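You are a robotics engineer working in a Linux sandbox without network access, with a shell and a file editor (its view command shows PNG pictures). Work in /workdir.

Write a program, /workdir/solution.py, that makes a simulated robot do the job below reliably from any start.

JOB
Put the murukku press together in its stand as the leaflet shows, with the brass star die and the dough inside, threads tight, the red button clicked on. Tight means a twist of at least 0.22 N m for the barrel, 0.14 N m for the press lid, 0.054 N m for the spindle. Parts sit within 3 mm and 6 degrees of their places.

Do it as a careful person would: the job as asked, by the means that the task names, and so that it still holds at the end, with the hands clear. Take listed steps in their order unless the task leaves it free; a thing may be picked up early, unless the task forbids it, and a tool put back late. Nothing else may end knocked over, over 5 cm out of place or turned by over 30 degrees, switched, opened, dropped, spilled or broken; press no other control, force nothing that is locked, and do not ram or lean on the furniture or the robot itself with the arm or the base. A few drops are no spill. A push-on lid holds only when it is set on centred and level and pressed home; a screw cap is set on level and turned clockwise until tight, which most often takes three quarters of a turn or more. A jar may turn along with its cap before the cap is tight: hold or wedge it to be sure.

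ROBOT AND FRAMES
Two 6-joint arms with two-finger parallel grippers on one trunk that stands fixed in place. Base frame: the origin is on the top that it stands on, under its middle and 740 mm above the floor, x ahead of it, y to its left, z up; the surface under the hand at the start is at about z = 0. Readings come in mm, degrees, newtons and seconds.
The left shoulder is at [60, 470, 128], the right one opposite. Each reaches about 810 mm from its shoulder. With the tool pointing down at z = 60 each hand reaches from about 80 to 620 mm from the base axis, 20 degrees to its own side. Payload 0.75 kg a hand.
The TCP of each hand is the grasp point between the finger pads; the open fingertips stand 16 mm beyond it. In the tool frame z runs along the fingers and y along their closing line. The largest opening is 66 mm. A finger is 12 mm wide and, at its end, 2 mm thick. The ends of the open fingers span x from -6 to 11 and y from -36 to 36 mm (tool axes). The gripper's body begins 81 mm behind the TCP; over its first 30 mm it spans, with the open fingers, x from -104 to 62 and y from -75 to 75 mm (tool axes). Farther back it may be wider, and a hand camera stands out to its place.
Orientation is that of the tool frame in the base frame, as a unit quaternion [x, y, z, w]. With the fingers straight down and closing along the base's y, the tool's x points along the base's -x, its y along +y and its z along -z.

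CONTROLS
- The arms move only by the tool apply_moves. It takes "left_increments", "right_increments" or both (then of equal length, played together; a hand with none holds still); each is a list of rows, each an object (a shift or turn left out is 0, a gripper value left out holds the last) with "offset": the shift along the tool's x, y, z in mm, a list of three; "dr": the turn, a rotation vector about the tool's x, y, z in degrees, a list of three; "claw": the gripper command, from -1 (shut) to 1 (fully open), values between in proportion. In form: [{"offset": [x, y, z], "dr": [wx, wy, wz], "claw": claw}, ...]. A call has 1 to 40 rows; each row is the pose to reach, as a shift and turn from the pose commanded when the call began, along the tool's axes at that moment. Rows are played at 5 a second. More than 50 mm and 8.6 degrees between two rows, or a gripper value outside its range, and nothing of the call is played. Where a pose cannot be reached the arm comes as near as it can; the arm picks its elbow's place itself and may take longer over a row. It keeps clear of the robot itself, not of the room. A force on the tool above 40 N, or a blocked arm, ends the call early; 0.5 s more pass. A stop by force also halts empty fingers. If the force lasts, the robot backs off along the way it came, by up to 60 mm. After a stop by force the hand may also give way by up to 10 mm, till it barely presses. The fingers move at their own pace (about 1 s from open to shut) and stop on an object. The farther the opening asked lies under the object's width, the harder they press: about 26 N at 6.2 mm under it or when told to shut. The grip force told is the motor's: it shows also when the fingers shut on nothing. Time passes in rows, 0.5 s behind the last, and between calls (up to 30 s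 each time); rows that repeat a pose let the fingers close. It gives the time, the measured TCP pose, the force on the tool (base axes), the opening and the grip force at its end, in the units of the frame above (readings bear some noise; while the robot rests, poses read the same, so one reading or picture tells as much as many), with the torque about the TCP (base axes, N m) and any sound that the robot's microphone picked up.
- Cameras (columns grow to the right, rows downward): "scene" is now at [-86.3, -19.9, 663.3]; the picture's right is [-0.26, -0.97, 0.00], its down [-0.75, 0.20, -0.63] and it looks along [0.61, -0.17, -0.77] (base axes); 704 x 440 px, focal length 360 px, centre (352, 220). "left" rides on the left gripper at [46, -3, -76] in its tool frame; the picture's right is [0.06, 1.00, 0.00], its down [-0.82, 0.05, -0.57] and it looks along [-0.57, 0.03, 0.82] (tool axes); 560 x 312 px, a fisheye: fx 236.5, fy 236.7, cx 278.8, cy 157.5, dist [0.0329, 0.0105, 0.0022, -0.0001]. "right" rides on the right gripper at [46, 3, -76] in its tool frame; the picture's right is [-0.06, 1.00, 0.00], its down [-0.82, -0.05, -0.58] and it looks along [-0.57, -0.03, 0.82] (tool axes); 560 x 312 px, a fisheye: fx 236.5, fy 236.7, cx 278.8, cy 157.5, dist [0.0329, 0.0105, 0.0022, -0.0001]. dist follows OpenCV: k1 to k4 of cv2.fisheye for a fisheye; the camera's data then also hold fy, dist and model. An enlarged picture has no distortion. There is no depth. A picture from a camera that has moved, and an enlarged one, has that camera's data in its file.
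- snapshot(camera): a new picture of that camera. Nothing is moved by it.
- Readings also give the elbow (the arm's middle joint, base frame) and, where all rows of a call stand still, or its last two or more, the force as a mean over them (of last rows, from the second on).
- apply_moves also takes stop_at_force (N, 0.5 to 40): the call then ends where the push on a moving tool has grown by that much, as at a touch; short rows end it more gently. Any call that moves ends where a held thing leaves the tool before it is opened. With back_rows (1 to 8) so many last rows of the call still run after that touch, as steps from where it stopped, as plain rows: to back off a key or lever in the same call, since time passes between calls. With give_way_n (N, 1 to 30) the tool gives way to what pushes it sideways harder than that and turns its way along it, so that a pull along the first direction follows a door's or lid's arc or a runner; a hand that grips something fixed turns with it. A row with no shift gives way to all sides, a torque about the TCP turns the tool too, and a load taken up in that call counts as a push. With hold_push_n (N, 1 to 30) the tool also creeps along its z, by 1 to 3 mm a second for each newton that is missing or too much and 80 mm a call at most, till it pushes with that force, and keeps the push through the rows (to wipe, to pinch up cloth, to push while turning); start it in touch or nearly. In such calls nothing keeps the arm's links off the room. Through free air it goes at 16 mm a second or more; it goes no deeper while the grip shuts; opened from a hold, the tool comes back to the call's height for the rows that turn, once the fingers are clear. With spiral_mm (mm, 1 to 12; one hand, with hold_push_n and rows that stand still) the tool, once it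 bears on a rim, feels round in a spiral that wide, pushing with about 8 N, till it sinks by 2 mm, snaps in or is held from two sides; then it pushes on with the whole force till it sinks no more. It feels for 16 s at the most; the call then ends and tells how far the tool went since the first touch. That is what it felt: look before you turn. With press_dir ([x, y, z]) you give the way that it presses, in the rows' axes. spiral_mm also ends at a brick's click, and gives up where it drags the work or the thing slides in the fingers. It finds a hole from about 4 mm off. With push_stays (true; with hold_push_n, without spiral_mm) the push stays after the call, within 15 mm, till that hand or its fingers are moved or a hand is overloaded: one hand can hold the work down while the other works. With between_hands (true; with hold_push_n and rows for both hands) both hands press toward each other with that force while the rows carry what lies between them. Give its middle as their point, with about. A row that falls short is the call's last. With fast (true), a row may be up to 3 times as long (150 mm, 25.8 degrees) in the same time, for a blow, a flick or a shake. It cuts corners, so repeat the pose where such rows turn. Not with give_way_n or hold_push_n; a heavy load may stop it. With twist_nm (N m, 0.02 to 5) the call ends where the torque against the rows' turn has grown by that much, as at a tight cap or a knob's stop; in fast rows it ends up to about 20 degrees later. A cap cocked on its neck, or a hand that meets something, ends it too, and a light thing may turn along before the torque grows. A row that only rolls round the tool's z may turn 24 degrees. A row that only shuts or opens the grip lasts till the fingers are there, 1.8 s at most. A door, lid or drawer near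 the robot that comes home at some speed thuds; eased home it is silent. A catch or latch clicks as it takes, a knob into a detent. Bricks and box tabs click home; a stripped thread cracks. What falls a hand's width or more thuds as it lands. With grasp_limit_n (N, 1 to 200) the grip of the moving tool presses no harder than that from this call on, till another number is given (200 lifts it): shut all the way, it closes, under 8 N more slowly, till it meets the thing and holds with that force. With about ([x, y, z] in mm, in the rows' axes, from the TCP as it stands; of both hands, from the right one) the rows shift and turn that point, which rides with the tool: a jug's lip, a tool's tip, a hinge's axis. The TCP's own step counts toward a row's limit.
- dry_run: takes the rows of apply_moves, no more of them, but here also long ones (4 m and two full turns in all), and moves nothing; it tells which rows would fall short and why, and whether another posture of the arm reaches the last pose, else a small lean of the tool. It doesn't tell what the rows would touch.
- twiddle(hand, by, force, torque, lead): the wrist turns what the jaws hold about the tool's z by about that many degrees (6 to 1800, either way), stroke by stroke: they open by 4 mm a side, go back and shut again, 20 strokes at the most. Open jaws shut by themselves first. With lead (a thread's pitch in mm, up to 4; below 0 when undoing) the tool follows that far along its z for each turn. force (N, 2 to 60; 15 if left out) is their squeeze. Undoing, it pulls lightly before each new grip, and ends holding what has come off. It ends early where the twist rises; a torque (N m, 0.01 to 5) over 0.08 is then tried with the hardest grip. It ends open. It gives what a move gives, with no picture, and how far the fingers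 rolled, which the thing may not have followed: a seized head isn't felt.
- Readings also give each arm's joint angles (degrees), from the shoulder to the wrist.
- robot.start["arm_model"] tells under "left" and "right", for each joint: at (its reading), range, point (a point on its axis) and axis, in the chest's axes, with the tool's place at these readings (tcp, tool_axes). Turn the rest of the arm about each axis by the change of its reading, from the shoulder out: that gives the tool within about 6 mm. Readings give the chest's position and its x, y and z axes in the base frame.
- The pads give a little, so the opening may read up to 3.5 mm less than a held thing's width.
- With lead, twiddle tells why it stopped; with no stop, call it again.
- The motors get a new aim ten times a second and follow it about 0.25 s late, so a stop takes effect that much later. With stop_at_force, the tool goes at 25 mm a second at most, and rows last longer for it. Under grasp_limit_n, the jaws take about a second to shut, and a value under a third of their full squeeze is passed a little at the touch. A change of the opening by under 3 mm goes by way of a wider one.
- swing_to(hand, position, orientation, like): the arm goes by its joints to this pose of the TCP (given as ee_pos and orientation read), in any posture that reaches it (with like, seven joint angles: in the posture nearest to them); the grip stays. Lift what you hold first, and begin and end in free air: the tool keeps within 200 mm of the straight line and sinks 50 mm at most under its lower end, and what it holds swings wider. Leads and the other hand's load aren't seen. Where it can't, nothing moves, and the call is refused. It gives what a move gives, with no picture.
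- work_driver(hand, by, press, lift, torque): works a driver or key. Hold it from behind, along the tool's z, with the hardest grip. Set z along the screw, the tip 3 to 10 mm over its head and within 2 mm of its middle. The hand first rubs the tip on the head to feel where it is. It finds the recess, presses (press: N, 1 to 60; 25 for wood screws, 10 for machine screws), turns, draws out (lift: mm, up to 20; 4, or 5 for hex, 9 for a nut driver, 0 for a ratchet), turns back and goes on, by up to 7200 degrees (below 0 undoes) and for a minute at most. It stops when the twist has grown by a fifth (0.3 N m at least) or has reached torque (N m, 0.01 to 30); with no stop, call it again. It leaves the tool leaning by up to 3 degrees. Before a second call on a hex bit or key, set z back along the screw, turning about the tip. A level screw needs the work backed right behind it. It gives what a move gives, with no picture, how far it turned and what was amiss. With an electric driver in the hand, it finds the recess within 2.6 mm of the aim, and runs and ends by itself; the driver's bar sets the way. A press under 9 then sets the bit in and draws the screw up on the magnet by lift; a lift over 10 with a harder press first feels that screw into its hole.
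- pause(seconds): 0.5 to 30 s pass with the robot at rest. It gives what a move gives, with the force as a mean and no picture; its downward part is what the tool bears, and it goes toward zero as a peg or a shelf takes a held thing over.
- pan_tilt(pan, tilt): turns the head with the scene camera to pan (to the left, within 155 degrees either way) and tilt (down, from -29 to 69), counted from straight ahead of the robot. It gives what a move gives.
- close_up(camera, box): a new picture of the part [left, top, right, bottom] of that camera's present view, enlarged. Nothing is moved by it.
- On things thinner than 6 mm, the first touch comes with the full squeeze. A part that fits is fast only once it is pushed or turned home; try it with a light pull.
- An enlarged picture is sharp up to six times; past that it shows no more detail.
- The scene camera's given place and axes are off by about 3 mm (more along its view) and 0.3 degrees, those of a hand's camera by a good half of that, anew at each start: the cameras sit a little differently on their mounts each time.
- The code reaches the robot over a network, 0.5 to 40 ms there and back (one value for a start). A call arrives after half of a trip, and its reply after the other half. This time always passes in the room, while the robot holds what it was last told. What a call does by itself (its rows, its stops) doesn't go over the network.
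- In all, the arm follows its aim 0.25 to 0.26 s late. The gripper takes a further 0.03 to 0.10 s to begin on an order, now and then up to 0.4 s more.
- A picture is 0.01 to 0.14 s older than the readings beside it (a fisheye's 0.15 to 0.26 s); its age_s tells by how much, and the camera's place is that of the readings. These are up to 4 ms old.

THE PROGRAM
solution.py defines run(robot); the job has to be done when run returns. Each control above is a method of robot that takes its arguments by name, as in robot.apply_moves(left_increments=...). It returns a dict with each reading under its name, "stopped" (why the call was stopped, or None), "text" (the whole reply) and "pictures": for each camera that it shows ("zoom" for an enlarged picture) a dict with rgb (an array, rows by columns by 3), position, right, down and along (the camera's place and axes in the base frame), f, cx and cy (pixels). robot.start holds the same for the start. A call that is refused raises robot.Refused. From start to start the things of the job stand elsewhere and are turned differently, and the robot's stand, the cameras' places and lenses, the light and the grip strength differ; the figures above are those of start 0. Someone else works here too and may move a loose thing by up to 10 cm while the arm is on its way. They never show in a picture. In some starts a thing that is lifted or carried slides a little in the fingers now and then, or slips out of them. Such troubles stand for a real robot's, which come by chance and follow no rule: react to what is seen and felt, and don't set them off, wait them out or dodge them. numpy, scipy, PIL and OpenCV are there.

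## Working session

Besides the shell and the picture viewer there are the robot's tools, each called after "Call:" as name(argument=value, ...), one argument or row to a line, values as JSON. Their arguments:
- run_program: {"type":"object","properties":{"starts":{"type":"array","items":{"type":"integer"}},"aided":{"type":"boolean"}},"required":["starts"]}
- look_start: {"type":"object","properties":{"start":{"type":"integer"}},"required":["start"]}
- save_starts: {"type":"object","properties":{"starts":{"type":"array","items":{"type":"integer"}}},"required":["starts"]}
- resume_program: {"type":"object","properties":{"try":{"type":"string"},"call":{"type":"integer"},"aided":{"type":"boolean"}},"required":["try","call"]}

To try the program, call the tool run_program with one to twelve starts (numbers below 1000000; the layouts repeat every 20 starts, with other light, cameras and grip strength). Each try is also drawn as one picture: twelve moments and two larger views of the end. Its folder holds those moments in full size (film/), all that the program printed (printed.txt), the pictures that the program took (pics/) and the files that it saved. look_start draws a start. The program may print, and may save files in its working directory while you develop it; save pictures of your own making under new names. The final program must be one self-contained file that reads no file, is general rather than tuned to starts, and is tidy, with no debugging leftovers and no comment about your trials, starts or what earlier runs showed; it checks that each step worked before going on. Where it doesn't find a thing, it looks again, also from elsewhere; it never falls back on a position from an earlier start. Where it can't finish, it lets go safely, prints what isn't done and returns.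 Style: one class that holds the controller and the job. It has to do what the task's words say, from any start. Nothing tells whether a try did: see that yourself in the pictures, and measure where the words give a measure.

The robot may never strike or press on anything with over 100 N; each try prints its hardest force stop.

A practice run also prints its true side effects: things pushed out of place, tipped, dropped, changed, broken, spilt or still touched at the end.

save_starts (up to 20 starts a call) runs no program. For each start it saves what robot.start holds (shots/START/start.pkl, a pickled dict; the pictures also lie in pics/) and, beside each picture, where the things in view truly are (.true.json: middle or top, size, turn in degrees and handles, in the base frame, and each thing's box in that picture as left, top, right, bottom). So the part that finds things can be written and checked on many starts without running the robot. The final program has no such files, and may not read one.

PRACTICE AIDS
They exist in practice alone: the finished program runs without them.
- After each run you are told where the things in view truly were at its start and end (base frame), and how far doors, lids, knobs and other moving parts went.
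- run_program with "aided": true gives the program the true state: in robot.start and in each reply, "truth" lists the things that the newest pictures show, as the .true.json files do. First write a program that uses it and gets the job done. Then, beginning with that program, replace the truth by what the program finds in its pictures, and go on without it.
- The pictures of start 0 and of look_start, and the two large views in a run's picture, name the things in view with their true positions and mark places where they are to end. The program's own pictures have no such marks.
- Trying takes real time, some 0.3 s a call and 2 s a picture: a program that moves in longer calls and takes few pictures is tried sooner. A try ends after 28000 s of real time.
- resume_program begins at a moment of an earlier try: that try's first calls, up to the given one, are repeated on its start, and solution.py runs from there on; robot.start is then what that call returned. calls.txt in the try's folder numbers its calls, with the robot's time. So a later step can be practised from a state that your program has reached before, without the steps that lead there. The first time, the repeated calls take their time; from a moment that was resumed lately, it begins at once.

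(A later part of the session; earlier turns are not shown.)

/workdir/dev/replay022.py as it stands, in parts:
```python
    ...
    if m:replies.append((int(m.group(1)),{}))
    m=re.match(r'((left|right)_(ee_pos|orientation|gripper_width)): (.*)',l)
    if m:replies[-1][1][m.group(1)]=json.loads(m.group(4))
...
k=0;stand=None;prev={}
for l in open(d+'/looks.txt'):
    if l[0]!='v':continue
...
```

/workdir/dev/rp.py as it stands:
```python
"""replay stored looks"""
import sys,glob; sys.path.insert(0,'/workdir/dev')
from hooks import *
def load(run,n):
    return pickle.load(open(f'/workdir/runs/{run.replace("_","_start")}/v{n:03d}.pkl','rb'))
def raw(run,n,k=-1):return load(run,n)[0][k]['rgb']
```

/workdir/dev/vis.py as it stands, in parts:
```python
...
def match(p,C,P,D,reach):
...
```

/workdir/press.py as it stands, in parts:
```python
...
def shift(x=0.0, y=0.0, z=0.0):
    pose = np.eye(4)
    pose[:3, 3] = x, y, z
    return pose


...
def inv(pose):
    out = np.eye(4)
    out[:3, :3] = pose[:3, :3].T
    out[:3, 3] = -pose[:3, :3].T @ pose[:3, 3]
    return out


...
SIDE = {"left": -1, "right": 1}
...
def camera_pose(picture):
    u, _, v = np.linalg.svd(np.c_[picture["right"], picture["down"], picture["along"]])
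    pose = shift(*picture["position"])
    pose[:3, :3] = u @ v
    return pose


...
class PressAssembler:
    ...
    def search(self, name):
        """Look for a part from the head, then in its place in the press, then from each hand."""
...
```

View /workdir/tmp/a.png

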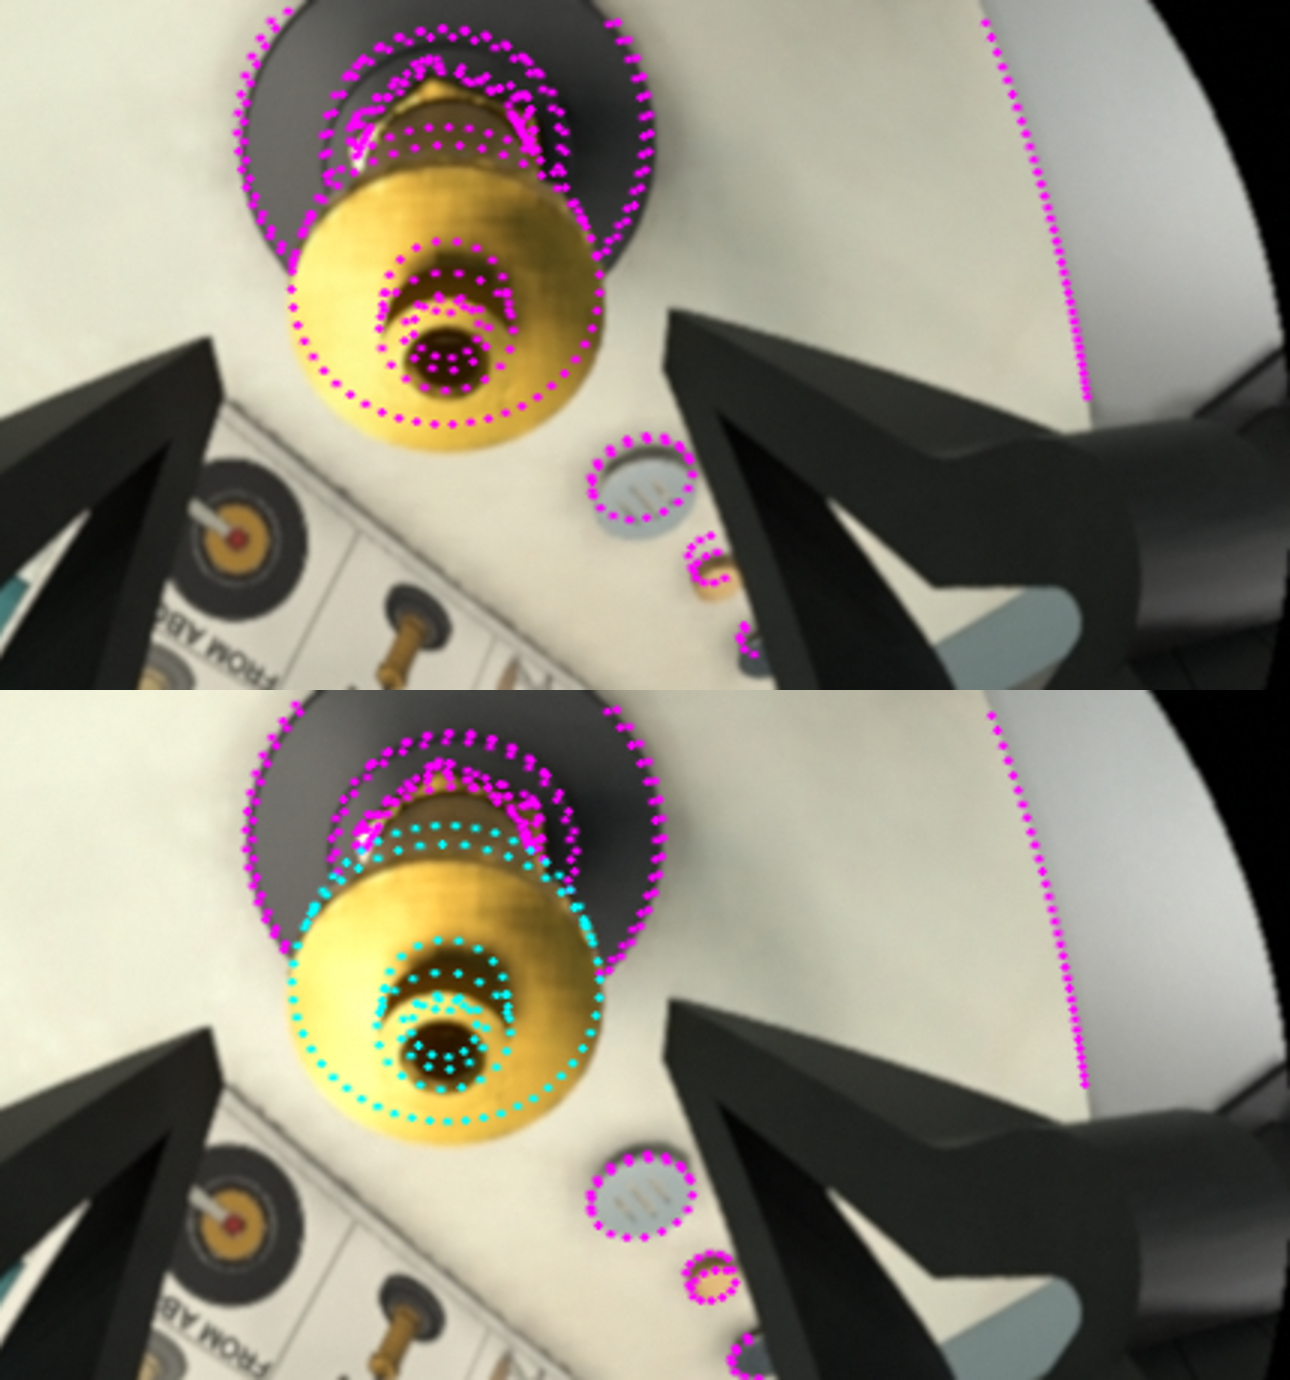

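```bash
cd /workdir && python3 - <<'EOF'
import sys; sys.path.insert(0,'dev')
from rp import *
for run in ['022_14','022_2','022_4','022_8','022_16','022_0','022_18','022_11','022_1']:
    out=[]
    for n in range(20,60,3):
        try:pics=load(run,n)[0]
        except FileNotFoundError:continue
        out.append('/'.join(str(p.get('age_s')) for p in pics))
    print(run,out)
p=load('022_14',70)[0]
print([(k,v) for k,v in p[0].items() if k!='rgb']);print([(k,v) for k,v in p[1].items() if k!='rgb'])
EOF
grep -n -A22 "^2[0-9][0-9] apply" runs/022_start14/replies.txt | head -60
```

```text
022_14 ['0.193/0.166', '0.194', '0.189', '0.186/0.179', '0.21', '0.236', '0.223', '0.239/0.236', '0.212', '0.213', '0.222', '0.221', '0.235', '0.217/0.22']
022_2 ['0.166', '0.178', '0.173/0.196', '0.173', '0.195', '0.164', '0.174', '0.221/0.228', '0.234', '0.231/0.206', '0.224', '0.187', '0.192', '0.169/0.179']
022_4 ['0.206/0.231', '0.207', '0.205/0.21', '0.2/0.202', '0.229', '0.224', '0.215/0.227', '0.231', '0.202', '0.214', '0.2', '0.205', '0.228', '0.232/0.22']
022_8 ['0.168/0.173', '0.182', '0.178', '0.193', '0.171/0.189', '0.187', '0.186', '0.189/0.18', '0.165', '0.163/0.155', '0.155', '0.175', '0.168', '0.171']
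022_16 ['0.176/0.169', '0.189', '0.171/0.181', '0.169', '0.178', '0.196', '0.172', '0.22/0.244', '0.22', '0.217', '0.226', '0.244/0.222', '0.223', '0.215']
022_0 ['0.255', '0.228', '0.228', '0.246', '0.25/0.228', '0.255/0.237', '0.239', '0.233', '0.242', '0.231/0.23', '0.236', '0.251', '0.25', '0.234/0.255']
022_18 ['0.182', '0.171', '0.181', '0.156', '0.151', '0.162/0.157', '0.171', '0.164', '0.17', '0.16', '0.156', '0.193/0.195', '0.21', '0.2']
022_11 ['0.23', '0.232/0.237', '0.238/0.233', '0.233', '0.231', '0.239/0.223', '0.244', '0.228', '0.242/0.24', '0.228', '0.226', '0.235', '0.246/0.217', '0.234']
022_1 ['0.204/0.21', '0.199/0.216', '0.201', '0.196/0.206', '0.222', '0.208', '0.203', '0.205/0.195', '0.203', '0.205/0.205', '0.193/0.223', '0.205', '0.216', '0.226']
[('position', array([357.4, -59.5, 270.1])), ('right', array([-0.7,  0.7,  0.1])), ('down', array([0.6, 0.5, 0.6])), ('along', array([ 0.4,  0.5, -0.8])), ('f', 236.5), ('cx', 278.8), ('cy', 157.5), ('fy', 236.7), ('dist', array([ 0.,  0.,  0., -0.])), ('model', 'fisheye'), ('age_s', 0.214)]
[('position', array([357.4, -59.7, 271.6])), ('right', array([-0.7,  0.7,  0.1])), ('down', array([0.6, 0.5, 0.7])), ('along', array([ 0.4,  0.5, -0.8])), ('f', 1000.3), ('cx', 283.9), ('cy', 557.0), ('age_s', 0.214)]
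2715:201 apply_moves {'right_increments': 36} time: 337.0
2716-left_ee_pos: [302.2, 479.3, 236.3]
2717-left_orientation: [-0.002, 0.994, -0.026, 0.111]
2718-left_wrist_force: [-0.2, 0.7, 0.3]
2719-left_torque: [0.02, 0.0, -0.01]
2720-left_gripper_width: 65.8
2721-left_grip_force: 0.1
2722-left_joint angles: [-5.6, -30.4, 0.0, 117.7, 4.2, 80.4, -5.7]
2723-left_elbow: [-40.0, 461.5, 418.3]
2724-right_ee_pos: [146.2, -279.3, 86.1]
2725-right_orientation: [0.963, -0.182, 0.175, -0.091]
2726-right_wrist_force: [0.2, 5.1, 1.0]
2727-right_torque: [-0.02, 0.03, -0.12]
2728-right_gripper_width: 37.5
2729-right_grip_force: 0.1
2730-right_joint angles: [85.8, -28.6, 0.0, 148.5, -26.3, 54.6, -58.4]
2731-right_elbow: [54.0, -557.6, 419.2]
2732-right joints allow a turn about the tool's z of: [230.0, -110.0]
2733-chest position: [0.1, 0.1, 127.7]
2734-chest axes: [[1.0, 0.0, 0.0], [0.0, 1.0, 0.0], [0.0, 0.0, 1.0]]
2735-head pan, tilt: [-0.1, 56.9]
2736:204 apply_moves {'right_increments': 3} time: 340.2
2737-left_ee_pos: [302.2, 479.3, 236.3]
2738-left_orientation: [-0.002, 0.994, -0.026, 0.111]
2739-left_wrist_force: [0.3, -0.1, -0.3]
2740-left_torque: [-0.02, -0.01, -0.02]
2741-left_gripper_width: 65.8
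2742-left_grip_force: 0.0
2743-left_joint angles: [-5.6, -30.4, 0.0, 117.7, 4.2, 80.4, -5.7]
2744-left_elbow: [-40.0, 461.5, 418.3]
2745-right_ee_pos: [151.6, -277.3, 58.9]
2746-right_orientation: [0.969, -0.161, 0.172, -0.078]
2747-right_wrist_force: [-1.0, 2.9, 2.8]
2748-right_torque: [-0.05, 0.04, -0.17]
2749-right_gripper_width: 37.5
2750-right_grip_force: 0.0
2751-right_joint angles: [83.5, -23.1, 0.0, 150.7, -28.0, 47.7, -59.5]
2752-right_elbow: [53.4, -532.3, 426.6]
2753-right joints allow a turn about the tool's z of: [230.0, -110.0]
2754-chest position: [0.1, 0.1, 127.7]
2755-chest axes: [[1.0, 0.0, 0.0], [0.0, 1.0, 0.0], [0.0, 0.0, 1.0]]
2756-head pan, tilt: [-0.1, 56.9]
2757:206 apply_moves {'right_increments': 4} time: 342.4
2758-left_ee_pos: [302.2, 479.3, 236.3]
2759-left_orientation: [-0.002, 0.994, -0.026, 0.111]
2760-left_wrist_force: [-0.1, -0.3, -0.5]
2761-left_torque: [0.03, -0.02, 0.02]
2762-left_gripper_width: 65.8
2763-left_grip_force: 0.1
2764-left_joint angles: [-5.6, -30.4, 0.0, 117.7, 4.2, 80.4, -5.7]
2765-left_elbow: [-40.0, 461.5, 418.3]
2766-right_ee_pos: [163.5, -277.1, 37.5]
2767-right_orientation: [0.968, -0.165, 0.173, -0.074]
2768-right_wrist_force: [-0.8, 1.7, 2.9]
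2769-right_torque: [-0.11, 0.0, -0.05]
2770-right_gripper_width: 37.5
2771-right_grip_force: 0.0
2772-right_joint angles: [79.8, -18.2, 0.0, 152.2, -31.0, 41.2, -58.1]
2773-right_elbow: [53.8, -503.7, 429.7]
2774-right joints allow a turn about the tool's z of: [230.0, -110.0]
```

```bash
cd /workdir && cat > tmp/lag.py <<'EOF'
import sys,re; sys.path.insert(0,'/workdir/dev')
from rp import *
for run in ['022_14','022_2']:
    d='/workdir/runs/'+run.replace('_','_start')
    replies=[]
    for l in open(d+'/replies.txt'):
        m=re.match(r'(\d+) (\w+) (\{.*\}) .*time: ([\d.]+)',l)
        if m:replies.append((int(m.group(1)),{'call':m.group(3),'t':float(m.group(4))}))
        m=re.match(r'((left|right)_(ee_pos|orientation|gripper_width)): (.*)',l)
        if m and replies:replies[-1][1][m.group(1)]=json.loads(m.group(4))
    def P(r,h):
        T=shift(*r[h+'_ee_pos']);T[:3,:3]=Rotation.from_quat(r[h+'_orientation']).as_matrix();return T
    M={}
    for h in SIDE:
        j=json.load(open(f'{d}/pics/000_{h}.json'));M[h]=inv(P(replies[0][1],h))@camera_pose(j)
    for l in open(d+'/looks.txt'):
        if l[0]!='v':continue
        w=l.split();v,c,hand=int(w[0][1:]),int(w[1][1:]),{'l':'left','r':'right'}[w[2]]
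        if v>110 or v<55:continue
        k=max(i for i,(n,r) in enumerate(replies) if n<=c)
        r=replies[k][1];pics=load(run,v)[0]
        T=P(r,hand)
        print(run,v,hand[0],'moved',(T-P(replies[k-1][1],hand))[:3,3],r['call'][-22:],'after:',*[((camera_pose(p)@inv(M[hand]))-T)[:3,3] for p in pics],re.search(r'dH \[.*?\]',l).group(0))
EOF
python3 tmp/lag.py
```

```text
022_14 55 r moved [231.3 263.1 128. ] right_increments': 39} after: [-0.6 -0.1  0.4] [-0.6  0.1  0.4] dH [-0.1  0.  -0.4]
022_14 56 r moved [-2.2 -1.3 -1.3] 'right_increments': 1} after: [-0.7  0.   0.2] dH [1.  0.8 0.6]
022_14 57 r moved [  1.4   0.7 -27.5] 'right_increments': 7} after: [-0.7  0.1 -0.1] dH [ 0.1 -0.1  0.4]
022_14 58 r moved [-6.3 -8.6 46.5] 'right_increments': 4} after: [-0.7  0.   0.3] [-0.9 -0.1  0.7] dH [-0.3  0.2 -1.7]
022_14 59 r moved [  89.7 -221.8  -94.5] right_increments': 20} after: [-0.4  0.3  0.4] [-0.4  0.3  0.2] dH [ 1.1 -0.4  3.7]
022_14 60 r moved [  5.   -0.5 -39.7] 'right_increments': 4} after: [-0.6  0.3 -0.2] dH [0.5 0.1 2.4]
022_14 61 r moved [  2.8   3.3 -21. ] 'right_increments': 3} after: [-0.8 -0.   0.4] dH [ 0.3 -1.   0.5]
022_14 62 r moved [-1.7  0.8  0.3] 'right_increments': 1} after: [-0.5  0.3  0.1] dH [ 0.1 -0.  -1.2]
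022_14 63 r moved [-0.3  0.7  0.2] 'right_increments': 1} after: [-0.7  0.2  0.1] dH [-0.3  0.4 -0.2]
022_14 64 r moved [ 0.1 -0.1  1.2] 'right_increments': 1} after: [-0.4  0.1  0.1] dH [0.4 0.  0.1]
022_14 65 r moved [-89.8 233.2 121.5] right_increments': 22} after: [-0.6  0.1  0.4] [-0.6  0.1  0.4] dH [-0.1  0.3  0.1]
022_14 66 r moved [0.2 1.5 0.5] 'right_increments': 1} after: [-1.1 -0.   0.3] dH [ 0.9 -0.1 -1.8]
022_14 67 r moved [-1.1 -0.7  1.5] 'right_increments': 1} after: [-0.9  0.1 -0. ] dH [0.1 0.5 0.5]
022_14 68 r moved [ 0.   0.1 -0.2] 'right_increments': 3} after: [-0.9 -0.2  0.1] dH [ 0.4  0.1 -0.9]
022_14 69 r moved [-5.  -8.7 49. ] 'right_increments': 4} after: [-0.8  0.3  0.4] [-0.7  0.2  0.5] dH [ 0.2  1.2 -0.3]
022_14 70 r moved [  4.4   5.9 -23.4] 'right_increments': 8} after: [-0.8  0.1 -0.3] [-0.6  0.2  1.5] dH [0. 0. 0.]
022_14 72 r moved [-43.9 271.9 -83.4] right_increments': 23} after: [-0.7  0.2  0.3] [-0.6  0.6  2.8] dH [-1.3 -1.3 -3. ]
022_14 73 r moved [ 1.5  5.4 -3.5] 'right_increments': 4} after: [-0.8  0.1  0.1] [-0.1  0.5  2. ] dH [-0.5  0.3  3.7]
022_14 74 r moved [  3.8   1.6 -39.8] 'right_increments': 2} after: [-0.9  0.  -1.8] dH [0. 0. 0.]
022_14 76 r moved [-45.9 273.9 -86. ] right_increments': 23} after: [-0.8 -0.2  0.3] [-0.4  0.3  1.8] dH [-1.  -0.9 -3.4]
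022_14 77 r moved [ 2.2  5.2 -0.1] 'right_increments': 4} after: [-0.9 -0.2 -0.5] [ 0.5  1.8 -4.7] dH [-1.2 -0.2  2. ]
022_14 78 r moved [  3.3   0.2 -39.5] 'right_increments': 2} after: [-1.1 -0.2 -0.2] dH [0.8 1.7 4.7]
022_14 79 r moved [-0.1 -1.   0.9] 'right_increments': 7} after: [-0.4 -2.6 -0.2] dH [ 0.6  0.  -2. ]
022_14 80 r moved [ 0.2 -1.1 -2. ] 'right_increments': 1} after: [-0.3 -2.5 -0.2] dH [1.  1.3 0.3]
022_14 81 r moved [-1.2  0.1  3.9] right_increments': 13} after: [-0.3 -2.4 -0.1] dH [ 0.1  0.5 -1.4]
022_14 82 r moved [ 0.6  0.7 -6.3] right_increments': 13} after: [-0.5 -2.4 -0.2] dH [0.5 0.7 0.2]
022_14 83 r moved [0.2 1.9 2.8] 'right_increments': 1} after: [-0.4 -2.3  0. ] dH [ 0.4 -0.9  0.1]
022_14 84 r moved [-0.3 -0.1  3.5] right_increments': 13} after: [-0.1 -2.6 -0.4] dH [0.5 0.7 0. ]
022_14 85 r moved [ 1.3  0.3 -2.1] 'right_increments': 4} after: [-1.4 -0.3  0.6] [-0.6  0.4 -1.3] dH [ 1.1  1.  -7.4]
022_14 86 r moved [  -1.7 -260.4  -29.2] right_increments': 37} after: [-0.4 -0.1  0.3] [-0.4 -0.1  0.1] dH [-0.9  0.3  2.3]
022_14 87 r moved [  8.9   2.6 -36.8] 'right_increments': 3} after: [-0.   0.1  0.2] dH [ 0.1 -0.4  3.2]
022_14 88 r moved [ 12.7   7.5 -41.8] 'right_increments': 6} after: [-0.1  0.4  0.3] dH [0.5 0.  0.2]
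022_14 89 r moved [-0.7  0.2  2.7] 'right_increments': 1} after: [-0.1  0.1  0.4] dH [ 0.3  0.2 -1.8]
022_14 90 r moved [-0.5 -0.1  2.6] 'right_increments': 1} after: [-0.2  0.2  0.3] dH [0.3 1.  0.2]
022_14 91 r moved [ 0.4 -0.5  1.7] 'right_increments': 1} after: [-0.3 -0.2  0.2] dH [-0.5 -0.5 -0.6]
022_14 92 r moved [-17.4 253.6 139.5] right_increments': 29} after: [-1.3 -0.2 -0.2] [-1.3 -0.2 -0.1] dH [-0.7  0.2  0.8]
022_14 93 r moved [0.8 0.1 1.7] 'right_increments': 1} after: [-1.2 -0.1  0.4] dH [ 0.1  0.6 -2. ]
022_14 94 r moved [-1.4 -0.8 -0.5] 'right_increments': 1} after: [-1.3 -0.3  0.1] dH [ 0.2 -0.4  1.5]
022_14 95 r moved [ 0.3  0.1 -3.4] 'right_increments': 3} after: [-1.  -0.3  0. ] dH [0.1 0.2 0.2]
022_14 96 r moved [-0.1  0.  -0.2] 'right_increments': 3} after: [-0.8 -0.1  0.1] dH [ 0.  -0.  -0.1]
022_14 97 r moved [ 0.5  0.4 -0.1] 'right_increments': 3} after: [-0.8  0.1  0.3] dH [0.1 0.3 0.1]
022_14 98 r moved [ 0.1  0.  -0.1] 'right_increments': 3} after: [-0.6  0.3  0.2] dH [-0.4 -0.1  0.1]
022_14 99 r moved [ 0.2  0.3 -0.1] 'right_increments': 3} after: [-0.5 -0.1  0.1] dH [-0.2 -0.  -0.1]
022_14 100 r moved [ 0.2  0.3 -0.1] 'right_increments': 3} after: [-0.5 -0.   0.1] dH [0.1 0.  0. ]
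022_14 101 r moved [-0.5 -0.6  1.4] 'right_increments': 3} after: [-0.3 -0.   0.2] dH [ 0.2  0.4 -0.8]
022_14 102 r moved [-12.4  -6.3  38.5] 'right_increments': 4} after: [-0.9 -0.   0.6] [-0.9 -0.1  1.1] dH [-1.   0.2 -6.8]
022_14 103 r moved [15.6  9.2 25.9] 'right_increments': 3} after: [-0.5 -0.   1.7] [-0.4 -0.1  1.2] dH [0.4 1.7 7.6]
022_14 104 r moved [ -2.  -11.6 -41.1] 'right_increments': 9} after: [-0.8  0.1  0.3] [-0.8  0.   0.3] dH [-1.3  0.1  0.6]
022_14 105 r moved [  6.6   9.7 -34.2] 'right_increments': 4} after: [-1.3 -0.1  0.2] dH [-0.2 -0.1  0.7]
022_14 106 r moved [ 10.3  12.1 -39.7] 'right_increments': 6} after: [-1.1  0.1  0.5] dH [ 0.3 -0.2  1.2]
022_14 107 r moved [ 1.1  0.3 -9.8] 'right_increments': 1} after: [-1.2  0.   0.4] dH [ 0.5  0.1 -1.4]
022_14 108 r moved [-0.8  1.6  3.5] 'right_increments': 1} after: [-0.7 -0.1 -0.1] dH [ 0.2 -0.  -2.7]
022_14 109 r moved [-0.6 -1.1  1.4] 'right_increments': 1} after: [-1.  -0.1  0.8] dH [-0.4  0.7  0.7]
022_14 110 r moved [-0.2  0.5  3.1] 'right_increments': 1} after: [-0.7 -0.3  0.2] dH [ 0.2 -0.1  1. ]
022_2 55 l moved [ 0.5  1.3 -1.7] {'left_increments': 1} after: [ 144.3 -206.   144.8] dH [-0.2 -0.2 -1.7]
022_2 56 l moved [-0.5  2.2  1.5] {'left_increments': 1} after: [ 144.7 -207.1  143.5] dH [ 0.1 -0.4 -0.5]
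022_2 57 l moved [0.1 0.4 2.5] {'left_increments': 1} after: [ 144.  -207.6  143.9] dH [0.2 0.2 0. ]
022_2 58 l moved [ 0.5 -0.2  2.2] {'left_increments': 1} after: [ 142.9 -206.3  145.6] dH [-0.2  0.2 -0.3]
022_2 59 l moved [223.7  82.2 135.8] 'left_increments': 19} after: [269.  100.1  46.2] [269.  100.1  46.3] dH [-0.7  0.6 -0.4]
022_2 60 l moved [-1.2  1.4  0.4] {'left_increments': 1} after: [267.4 101.8  52. ] dH [-0.5  0.4 -0.1]
022_2 61 l moved [ -0.5  -1.  -21.4] {'left_increments': 6} after: [268.1 100.1  53. ] dH [ 0.1 -0.2  0.2]
022_2 62 l moved [-6.3  4.3 44.4] {'left_increments': 4} after: [269.2  96.3  53.4] [269.1  96.2  54.3] dH [-0.1 -0.4 -1.4]
022_2 63 l moved [-192.8 -218.4 -104.2] 'left_increments': 15} after: [275.7 -47.2  79.3] [275.7 -47.4  79.4] dH [-1.   0.5  3.1]
022_2 64 l moved [  1.9 -12.7 -32.7] {'left_increments': 3} after: [276.4 -46.1  77.2] dH [-0.7  1.1  2. ]
022_2 65 l moved [  1.9  -9.4 -21.7] {'left_increments': 3} after: [277.7 -42.3  75. ] dH [0.2 0.2 0.3]
022_2 66 l moved [-0.4 -0.8  0.3] {'left_increments': 1} after: [278.  -41.4  74. ] dH [-0.4 -0.6 -1. ]
022_2 67 l moved [-1.   3.2 -0.1] {'left_increments': 1} after: [278.3 -41.5  72.8] dH [-0.  -1.   0.3]
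022_2 68 l moved [ 0.   0.7 -0.1] {'left_increments': 1} after: [278.4 -42.   72.6] dH [ 0.   0.5 -0. ]
022_2 69 l moved [2.2 0.1 0.4] {'left_increments': 1} after: [278.2 -39.9  74.6] dH [-0.4  0.1 -0.1]
022_2 70 l moved [195.2 236.9 127.7] 'left_increments': 29} after: [255.8 119.5  70.3] [255.6 119.7  70.5] dH [-0.6  1.1 -2.3]
022_2 71 l moved [ 0.3 -0.6 -0.1] {'left_increments': 1} after: [256.8 114.6  73.6] dH [-0.2 -0.2 -0.2]
022_2 72 l moved [ 0.  -0.1 -0.8] {'left_increments': 3} after: [256.3 116.7  72.4] dH [-0.1 -0.2  0.1]
022_2 73 l moved [-9.1 12.2 46.6] {'left_increments': 4} after: [256.4 116.   73.1] [256.4 116.1  73.5] dH [ 0.2  0.2 -2.2]
022_2 74 l moved [ 10.4 -13.3 -11. ] 'left_increments': 14} after: [272.4  93.2  41.8] [272.4  93.1  41.9] dH [-0.5  0.   0.9]
022_2 75 l moved [ -0.8  -1.3 -36.1] {'left_increments': 4} after: [272.8  93.5  38.2] dH [ 0.1 -0.   1.4]
022_2 76 l moved [ 0.7  0.5 -1.4] {'left_increments': 7} after: [-277.    59.    66.1] dH [ 0.  -0.2 -0.5]
022_2 77 l moved [-1.1 -0.7  1.5] {'left_increments': 1} after: [-277.2   58.    66.9] dH [ 0.3 -0.2 -0.1]
022_2 78 l moved [-0.8  1.3  0.7] 'left_increments': 13} after: [-276.2   61.8   66.2] dH [0. 0. 0.]
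022_2 80 l moved [ -23.9 -231.9  -75. ] 'left_increments': 23} after: [277.3  84.1  28.5] [277.3  84.2  29.9] dH [-1.3 -0.1 -0.8]
022_2 81 l moved [ -1.4  -3.8 -10.4] {'left_increments': 8} after: [273.9  89.9  38.4] [273.9  90.   38.5] dH [-1.7  0.6  0.3]
022_2 82 l moved [ -2.    1.6 -15.4] {'left_increments': 2} after: [273.8  91.2  38.2] dH [ 0.1 -0.9 -3.8]
022_2 83 l moved [-1.  -0.1 -0.3] {'left_increments': 7} after: [-275.1   62.    70. ] dH [0. 0. 0.]
022_2 85 l moved [ -23.4 -233.7  -80.9] 'left_increments': 23} after: [277.8  81.7  27.7] [277.9  81.6  28.4] dH [-0.5  0.2 -2.7]
022_2 86 l moved [-2.3 -3.6 -6.1] 'left_increments': 11} after: [274.5  88.   38.2] [274.5  88.   38.3] dH [-0.8 -0.2 -0.2]
022_2 87 l moved [  1.    2.1 -17.1] {'left_increments': 2} after: [273.7  90.7  37.7] dH [-0.5 -0.2 -1.8]
022_2 88 l moved [0.1 0.4 0.1] {'left_increments': 7} after: [-276.5   59.1   68.3] dH [-0.7  0.2 -1.4]
022_2 89 l moved [ 1.1 -0.7  0.1] 'left_increments': 13} after: [-276.2   61.    66.8] dH [-1.  -1.  -2.3]
022_2 90 l moved [-2.   0.5  0.6] {'left_increments': 1} after: [-277.6   51.3   70.6] dH [ 0.3  0.3 -0.7]
022_2 91 l moved [ 1.2 -1.4  1.3] 'left_increments': 13} after: [-275.8   60.5   69.3] dH [ 0.6 -0.4 -3.5]
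022_2 92 l moved [-0.1  0.   0.6] 'left_increments': 13} after: [-276.    58.9   69.1] dH [ 0.5 -0.8 -3.2]
022_2 93 l moved [-0.7 -0.5  4.4] {'left_increments': 1} after: [-277.4   52.8   68.9] dH [-0.2  1.1 -2.6]
022_2 94 l moved [ 0.2 -1.9  2.4] 'left_increments': 13} after: [-276.1   62.4   67.3] dH [ 0.3 -0.1 -0.5]
022_2 95 l moved [ 0.4  1.1 -4.9] {'left_increments': 1} after: [-278.2   49.5   69.3] dH [-0.4 -0.7  1.1]
022_2 96 l moved [ 0.1  0.6 -2.2] 'left_increments': 13} after: [-275.5   59.7   71.9] dH [ 0.6 -0.1 -0.7]
022_2 97 l moved [-2.2  0.  -0.1] {'left_increments': 1} after: [-277.4   55.    67.7] dH [0.2 0.2 0. ]
022_2 98 l moved [ 0.1 -0.5  0.2] {'left_increments': 3} after: [274.3  88.1  39. ] [273.9  89.1  39. ] dH [-1.4  0.3  0.5]
022_2 99 r moved [ 107.6  265.3 -102.7] right_increments': 22} after: [0.2 0.9 0.6] [0.1 0.9 0.3] dH [-1.3  0.  -0.8]
022_2 100 r moved [  6.7  19.2 -21.8] 'right_increments': 3} after: [-0.1  0.7  0.6] dH [-1.1 -1.2  0.5]
022_2 101 r moved [ 12.7  24.6 -27.5] 'right_increments': 5} after: [0.1 0.7 0.3] dH [-0.4  0.3 -0.7]
022_2 102 r moved [1.2 1.4 4.1] 'right_increments': 1} after: [-0.1  0.8  0.7] dH [-0.2 -0.3 -2.5]
022_2 103 r moved [-1.1  0.3  2.4] 'right_increments': 1} after: [-0.1  0.6  0.7] dH [1.4 0.9 2.3]
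022_2 104 r moved [-2.7 -1.6 -3.7] 'right_increments': 1} after: [0.  0.4 0.2] dH [-0.6  0.9  1.3]
022_2 105 r moved [ 0.9 -1.2 -0.4] 'right_increments': 1} after: [0.5 0.6 0.6] dH [-0.4 -0.7 -1.7]
022_2 106 r moved [ -9.3 253.7 136.6] right_increments': 34} after: [-0.5  0.9  0.7] [-0.5  0.6  0.9] dH [ 0.7 -0.   1.5]
022_2 107 r moved [ 0.1 -0.6  0.3] 'right_increments': 1} after: [0.2 0.9 0.6] dH [0.6 1.6 0. ]
022_2 108 r moved [-0.1 -0.5  0.4] 'right_increments': 1} after: [-0.1  0.9  0.6] dH [ 0.3  0.4 -0.2]
022_2 109 r moved [-0.3  0.2 -0.7] 'right_increments': 3} after: [0.  1.2 0.5] dH [ 0.1 -0.1  0.2]
022_2 110 r moved [0.1 0.7 0.2] 'right_increments': 3} after: [-0.2  0.7  0.2] dH [-0.3 -0.1  0.2]
```

```bash
cd /workdir && python3 - <<'EOF'
import re,glob,collections,numpy as np
D=collections.defaultdict(list)
for f in sorted(glob.glob('runs/02[12]*/looks.txt')):
    for l in open(f):
        if l[0]!='v':continue
        w=l.split();focus=w[3]
        ms=re.findall(r'([a-z ]+):([\d.]+)/(\d+)',l)
        ms=[(n.strip().replace('d star','star').replace('d ',''),float(a),int(b)) for n,a,b in ms]
        if ' held ' in l and len(ms)==2:
            D[ms[0][0],ms[1][0]].append((ms[0][1],ms[0][2],ms[1][1],f[9:17].strip('/l')+w[0]))
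for k,v in D.items():
    v.sort();print(k,len(v),'median %.2f'%np.median([a[0] for a in v]),[(a[0],a[1],a[3]) for a in v[:8]],'HELD',[(a[2],a[3]) for a in sorted(v,key=lambda a:a[2])[:5]])
EOF
grep -n "crank\|button" runs/022_start18/log.txt | cut -c1-220 | head -70
```

```text
('stand', 'cup') 70 median 0.91 [(0.55, 869, 'start18v9'), (0.65, 887, 'start11v8'), (0.65, 960, 'start17v11'), (0.68, 863, 'start4v17'), (0.73, 878, 'start0v11'), (0.74, 853, 'start8v10'), (0.75, 874, 'start5v10'), (0.76, 847, 'start2v11')] HELD [(0.96, 'start17v11'), (0.96, 'start4v17'), (0.96, 'start4v19'), (0.97, 'start11v8'), (0.97, 'start5v10')]
('cup', 'star die') 33 median 0.99 [(0.85, 962, 'start5v20'), (0.85, 1032, 'start13v37'), (0.87, 936, 'start0v19'), (0.89, 984, 'start1v17'), (0.9, 1032, 'start17v27'), (0.91, 947, 'start4v26'), (0.91, 958, 'start2v19'), (0.93, 978, 'start16v17')] HELD [(0.96, 'start4v26'), (0.97, 'start0v19'), (0.97, 'start17v27'), (0.97, 'start2v19'), (0.98, 'start5v20')]
('cup', 'barrel') 98 median 0.91 [(0.0, 0, 'start11v26'), (0.0, 28, 'start11v27'), (0.0, 28, 'start11v33'), (0.0, 33, 'start11v30'), (0.29, 41, 'start11v29'), (0.37, 545, 'start13v61'), (0.58, 19, 'start11v31'), (0.59, 388, 'start13v65')] HELD [(0.75, 'start11v87'), (0.77, 'start11v64'), (0.79, 'start11v90'), (0.8, 'start11v49'), (0.8, 'start13v70')]
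('barrel', 'dough') 85 median 0.94 [(0.0, 0, 'start17v88'), (0.0, 0, 'start17v85'), (0.0, 0, 'start17v81'), (0.0, 0, 'start17v86'), (0.0, 0, 'start17v101'), (0.0, 0, 'start17v95'), (0.0, 0, 'start17v98'), (0.0, 0, 'start17v103')] HELD [(0.52, 'start17v62'), (0.6, 'start17v88'), (0.62, 'start17v85'), (0.65, 'start17v76'), (0.67, 'start17v73')]
('barrel', 'piston') 33 median 0.97 [(0.67, 480, 'start16v60'), (0.79, 492, 'start14v55'), (0.84, 394, 'start18v60'), (0.88, 502, 'start2v59'), (0.88, 517, 'start4v79'), (0.89, 348, 'start18v61'), (0.9, 492, 'start0v69'), (0.91, 418, 'start18v63')] HELD [(0.91, 'start17v126'), (0.92, 'start14v55'), (0.93, 'start4v79'), (0.94, 'start2v59'), (0.95, 'start16v60')]
('barrel', 'lid') 40 median 0.98 [(0.85, 303, 'start2v70'), (0.87, 256, 'start4v86'), (0.88, 379, 'start0v77'), (0.89, 319, 'start16v71'), (0.9, 124, 'start14v68'), (0.91, 318, 'start14v65'), (0.92, 226, 'start18v69'), (0.92, 345, 'start8v79')] HELD [(0.94, 'start14v68'), (0.94, 'start14v65'), (0.95, 'start4v86'), (0.95, 'start18v72'), (0.95, 'start14v66')]
('lid', 'spindle') 116 median 0.95 [(0.09, 22, 'start4v107'), (0.09, 293, 'start8v134'), (0.1, 258, 'start8v135'), (0.11, 249, 'start8v133'), (0.11, 287, 'start8v131'), (0.13, 247, 'start8v132'), (0.13, 289, 'start8v136'), (0.13, 334, 'start8v137')] HELD [(0.77, 'start17v210'), (0.78, 'start17v211'), (0.89, 'start17v208'), (0.89, 'start17v209'), (0.89, 'start16v93')]
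('spindle', 'crank') 232 median 0.95 [(0.0, 0, 'start16v123'), (0.0, 0, 'start16v125'), (0.0, 0, 'start16v124'), (0.0, 0, 'start16v126'), (0.0, 0, 'start16v127'), (0.2, 250, 'start16v170'), (0.29, 99, 'start16v158'), (0.34, 154, 'start16v167')] HELD [(0.53, 'start4v172'), (0.59, 'start0v172'), (0.69, 'start0v150'), (0.71, 'start18v211'), (0.71, 'start18v236')]
('holder', 'spindle') 11 median 0.99 [(0.0, 0, 'start14v117'), (0.93, 165, 'start8v111'), (0.94, 141, 'start8v113'), (0.97, 152, 'start8v112'), (0.98, 121, 'start8v118'), (0.99, 134, 'start8v114'), (0.99, 156, 'start8v116'), (0.99, 158, 'start8v119')] HELD [(0.64, 'start14v117'), (0.88, 'start8v110'), (0.94, 'start8v113'), (0.95, 'start8v111'), (0.96, 'start8v114')]
('spindle', 'button') 11 median 0.97 [(0.7, 271, 'start4v182'), (0.87, 256, 'start2v167'), (0.88, 211, 'start18v269'), (0.95, 106, 'start18v271'), (0.97, 170, 'start2v170'), (0.97, 209, 'start4v183'), (0.98, 212, 'start2v169'), (0.99, 173, 'start4v184')] HELD [(0.99, 'start18v269'), (1.0, 'start4v182'), (1.0, 'start2v167'), (1.0, 'start18v271'), (1.0, 'start2v170')]
1:c12 t15 v1 survey cpu 12 stand [396.4 79.4 12.0] tilt -0.0,-0.0 yaw 30 T[395.0, 80.0] z[12.0, 40.0] y-90 t0 | cup [341. 226.  12.] | star die [426. 329.  24.] | barrel [221. 249.  11.] | dough [215. -83.   9.] | piston
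54:c411 t712 v107 PLAN crank RELAY 1.20 right [ 71.  29.  83.   2.  58. -10.] pitch 10
55:c422 t747 v110 took F[-0.7, -0.3, -5.3] Mz0.05 w19.5 [394.1 -314.6 49.3] tilt -1.3,0.0 yaw -168  crank:T[359.0, -320.0] z[48.0, 96.0] y-168 t1
58:c433 t763 v113 PLAN crank direct 2.15 left [52. 19. 60. -7. 82. 21.] pitch 20
59:c449 t792 v119 took F[-1.2, -0.4, -4.9] Mz-0.06 w21.8 [253.3 71.6 46.3] tilt -1.6,-2.3 yaw -120  crank:T[236.0, 42.0] z[42.0, 90.0] y-120 t1
60:c528 t870 v153 fed F[6.5, -6.6, 7.0] Mz-0.05 w21.8 [396.8 78.6 241.2] tilt -0.7,1.1 yaw -31  crank:T[425.0, 62.0] z[236.0, 291.0] y-31 t5
61:c528 t870 v153 TROUBLE Trouble('the crank does not go into the spindle') ['fit:1539', 'put_in:1391', 'feed:1339']
62:the crank does not go into the spindle
63:c528 t870 v153 recover [('crank', 21.8), (None, 66.2)]
66:c540 t887 v156 PLAN crank direct 1.78 left [52. 19. 60. -7. 82. 21.] pitch 20
67:c549 t897 v159 took F[-0.3, 0.0, -4.7] Mz0.01 w21.7 [224.6 68.6 49.6] tilt 0.8,-2.9 yaw -70  crank:T[237.0, 38.0] z[47.0, 95.0] y-69 t0
68:c567 t915 v166 fed F[4.5, -9.3, 4.0] Mz0.07 w21.7 [395.6 78.7 234.1] tilt -0.2,0.0 yaw -31  crank:T[424.0, 61.0] z[230.0, 283.0] y-31 t5
83:c716 t1076 v203 TROUBLE Trouble('the crank does not go onto the hexagon') ['fit:1539', 'put_in:1395', 'seat_crank:1442']
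84:the crank does not go onto the hexagon
85:c716 t1076 v203 recover [('crank', 19.4), (None, 66.2)]
88:c728 t1096 v206 PLAN crank direct 2.32 left [52. 19. 60. -7. 82. 21.] pitch 20
89:c739 t1113 v210 took F[-0.7, -1.0, -4.7] Mz0.04 w21.6 [209.1 39.9 53.5] tilt 3.1,2.9 yaw 12  crank:T[246.0, 49.0] z[46.0, 93.0] y19 t0
90:c861 t1235 v248 fed F[-1.3, 0.4, 5.7] Mz0.01 w18.7 [397.1 78.4 238.2] tilt -0.4,0.7 yaw -30  crank:T[435.0, 57.0] z[234.0, 284.0] y-20 t2
91:c861 t1235 v248 TROUBLE Trouble('the crank does not go into the spindle') ['fit:1539', 'put_in:1391', 'feed:1339']
92:the crank does not go into the spindle
93:c861 t1235 v248 recover [('crank', 18.7), (None, 66.2)]
96:c874 t1261 v251 PLAN crank direct 2.16 left [52. 19. 60. -7. 82. 21.] pitch 20
97:c879 t1273 v252 look_round crank [314.1 117.2 11.8] tilt -0.0,0.0 yaw -136 T[249.0, 47.0] z[12.0, 59.0] y56 t0
98:c879 t1273 v252 TROUBLE Trouble('the crank is not where it was') ['fit:1539', 'put_in:1380', 'take:1288']
99:the crank is not where it was
101:c881 t1279 v252 PLAN crank RELAY 1.20 left [72. 23. 93. -0. 54.  2.] pitch 10
102:c885 t1296 v253 look_round crank [230.4 21.6 11.7] tilt -0.0,0.0 yaw 54 T[249.0, 47.0] z[12.0, 59.0] y56 t0
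103:c885 t1296 v253 TROUBLE Trouble('the crank is not where it was') ['fit:1539', 'put_in:1380', 'take:1288']
104:the crank is not where it was
106:c887 t1302 v253 PLAN crank direct 2.15 left [52. 19. 60. -7. 82. 21.] pitch 20
107:c896 t1314 v256 took F[0.2, 0.2, -4.8] Mz-0.02 w21.7 [230.0 20.7 47.1] tilt 0.4,0.7 yaw 56  crank:T[248.0, 48.0] z[45.0, 93.0] y56 t0
108:c909 t1329 v260 fed F[-7.2, 8.0, -5.7] Mz0.06 w21.7 [397.3 78.0 230.8] tilt 0.5,-0.4 yaw 150  crank:T[368.0, 94.0] z[229.0, 277.0] y150 t1
114:c927 t1347 v264 CHECK crank (array([ 1. , -0.3, -1.4]), np.float64(4.641662798751084)) T[365.0, 96.0] z[207.0, 264.0] y151 t7
115:c927 t1347 v264 PLAN button direct 2.71 left [49. 10. 75.  1. 65. -1.] pitch 30
116:c938 t1365 v268 took F[0.5, 0.1, -3.8] Mz0.06 w17.1 [423.8 -41.5 41.0] tilt 2.2,-0.7 yaw 6  button:T[424.0, -41.0] z[41.0, 57.0] y-86 t1
118:c948 t1380 v271 fed F[0.7, 0.5, 4.2] Mz-0.06 w17.1 [395.9 79.6 227.5] tilt 0.0,0.0 yaw -40  button:T[395.0, 79.0] z[228.0, 244.0] y-132 t2
121:c954 t1385 v272 CHECK button (array([ 0.2, -0.3,  0.8]), np.float64(0.8835967457798218)) T[395.0, 79.0] z[227.0, 243.0] y-132 t0
```

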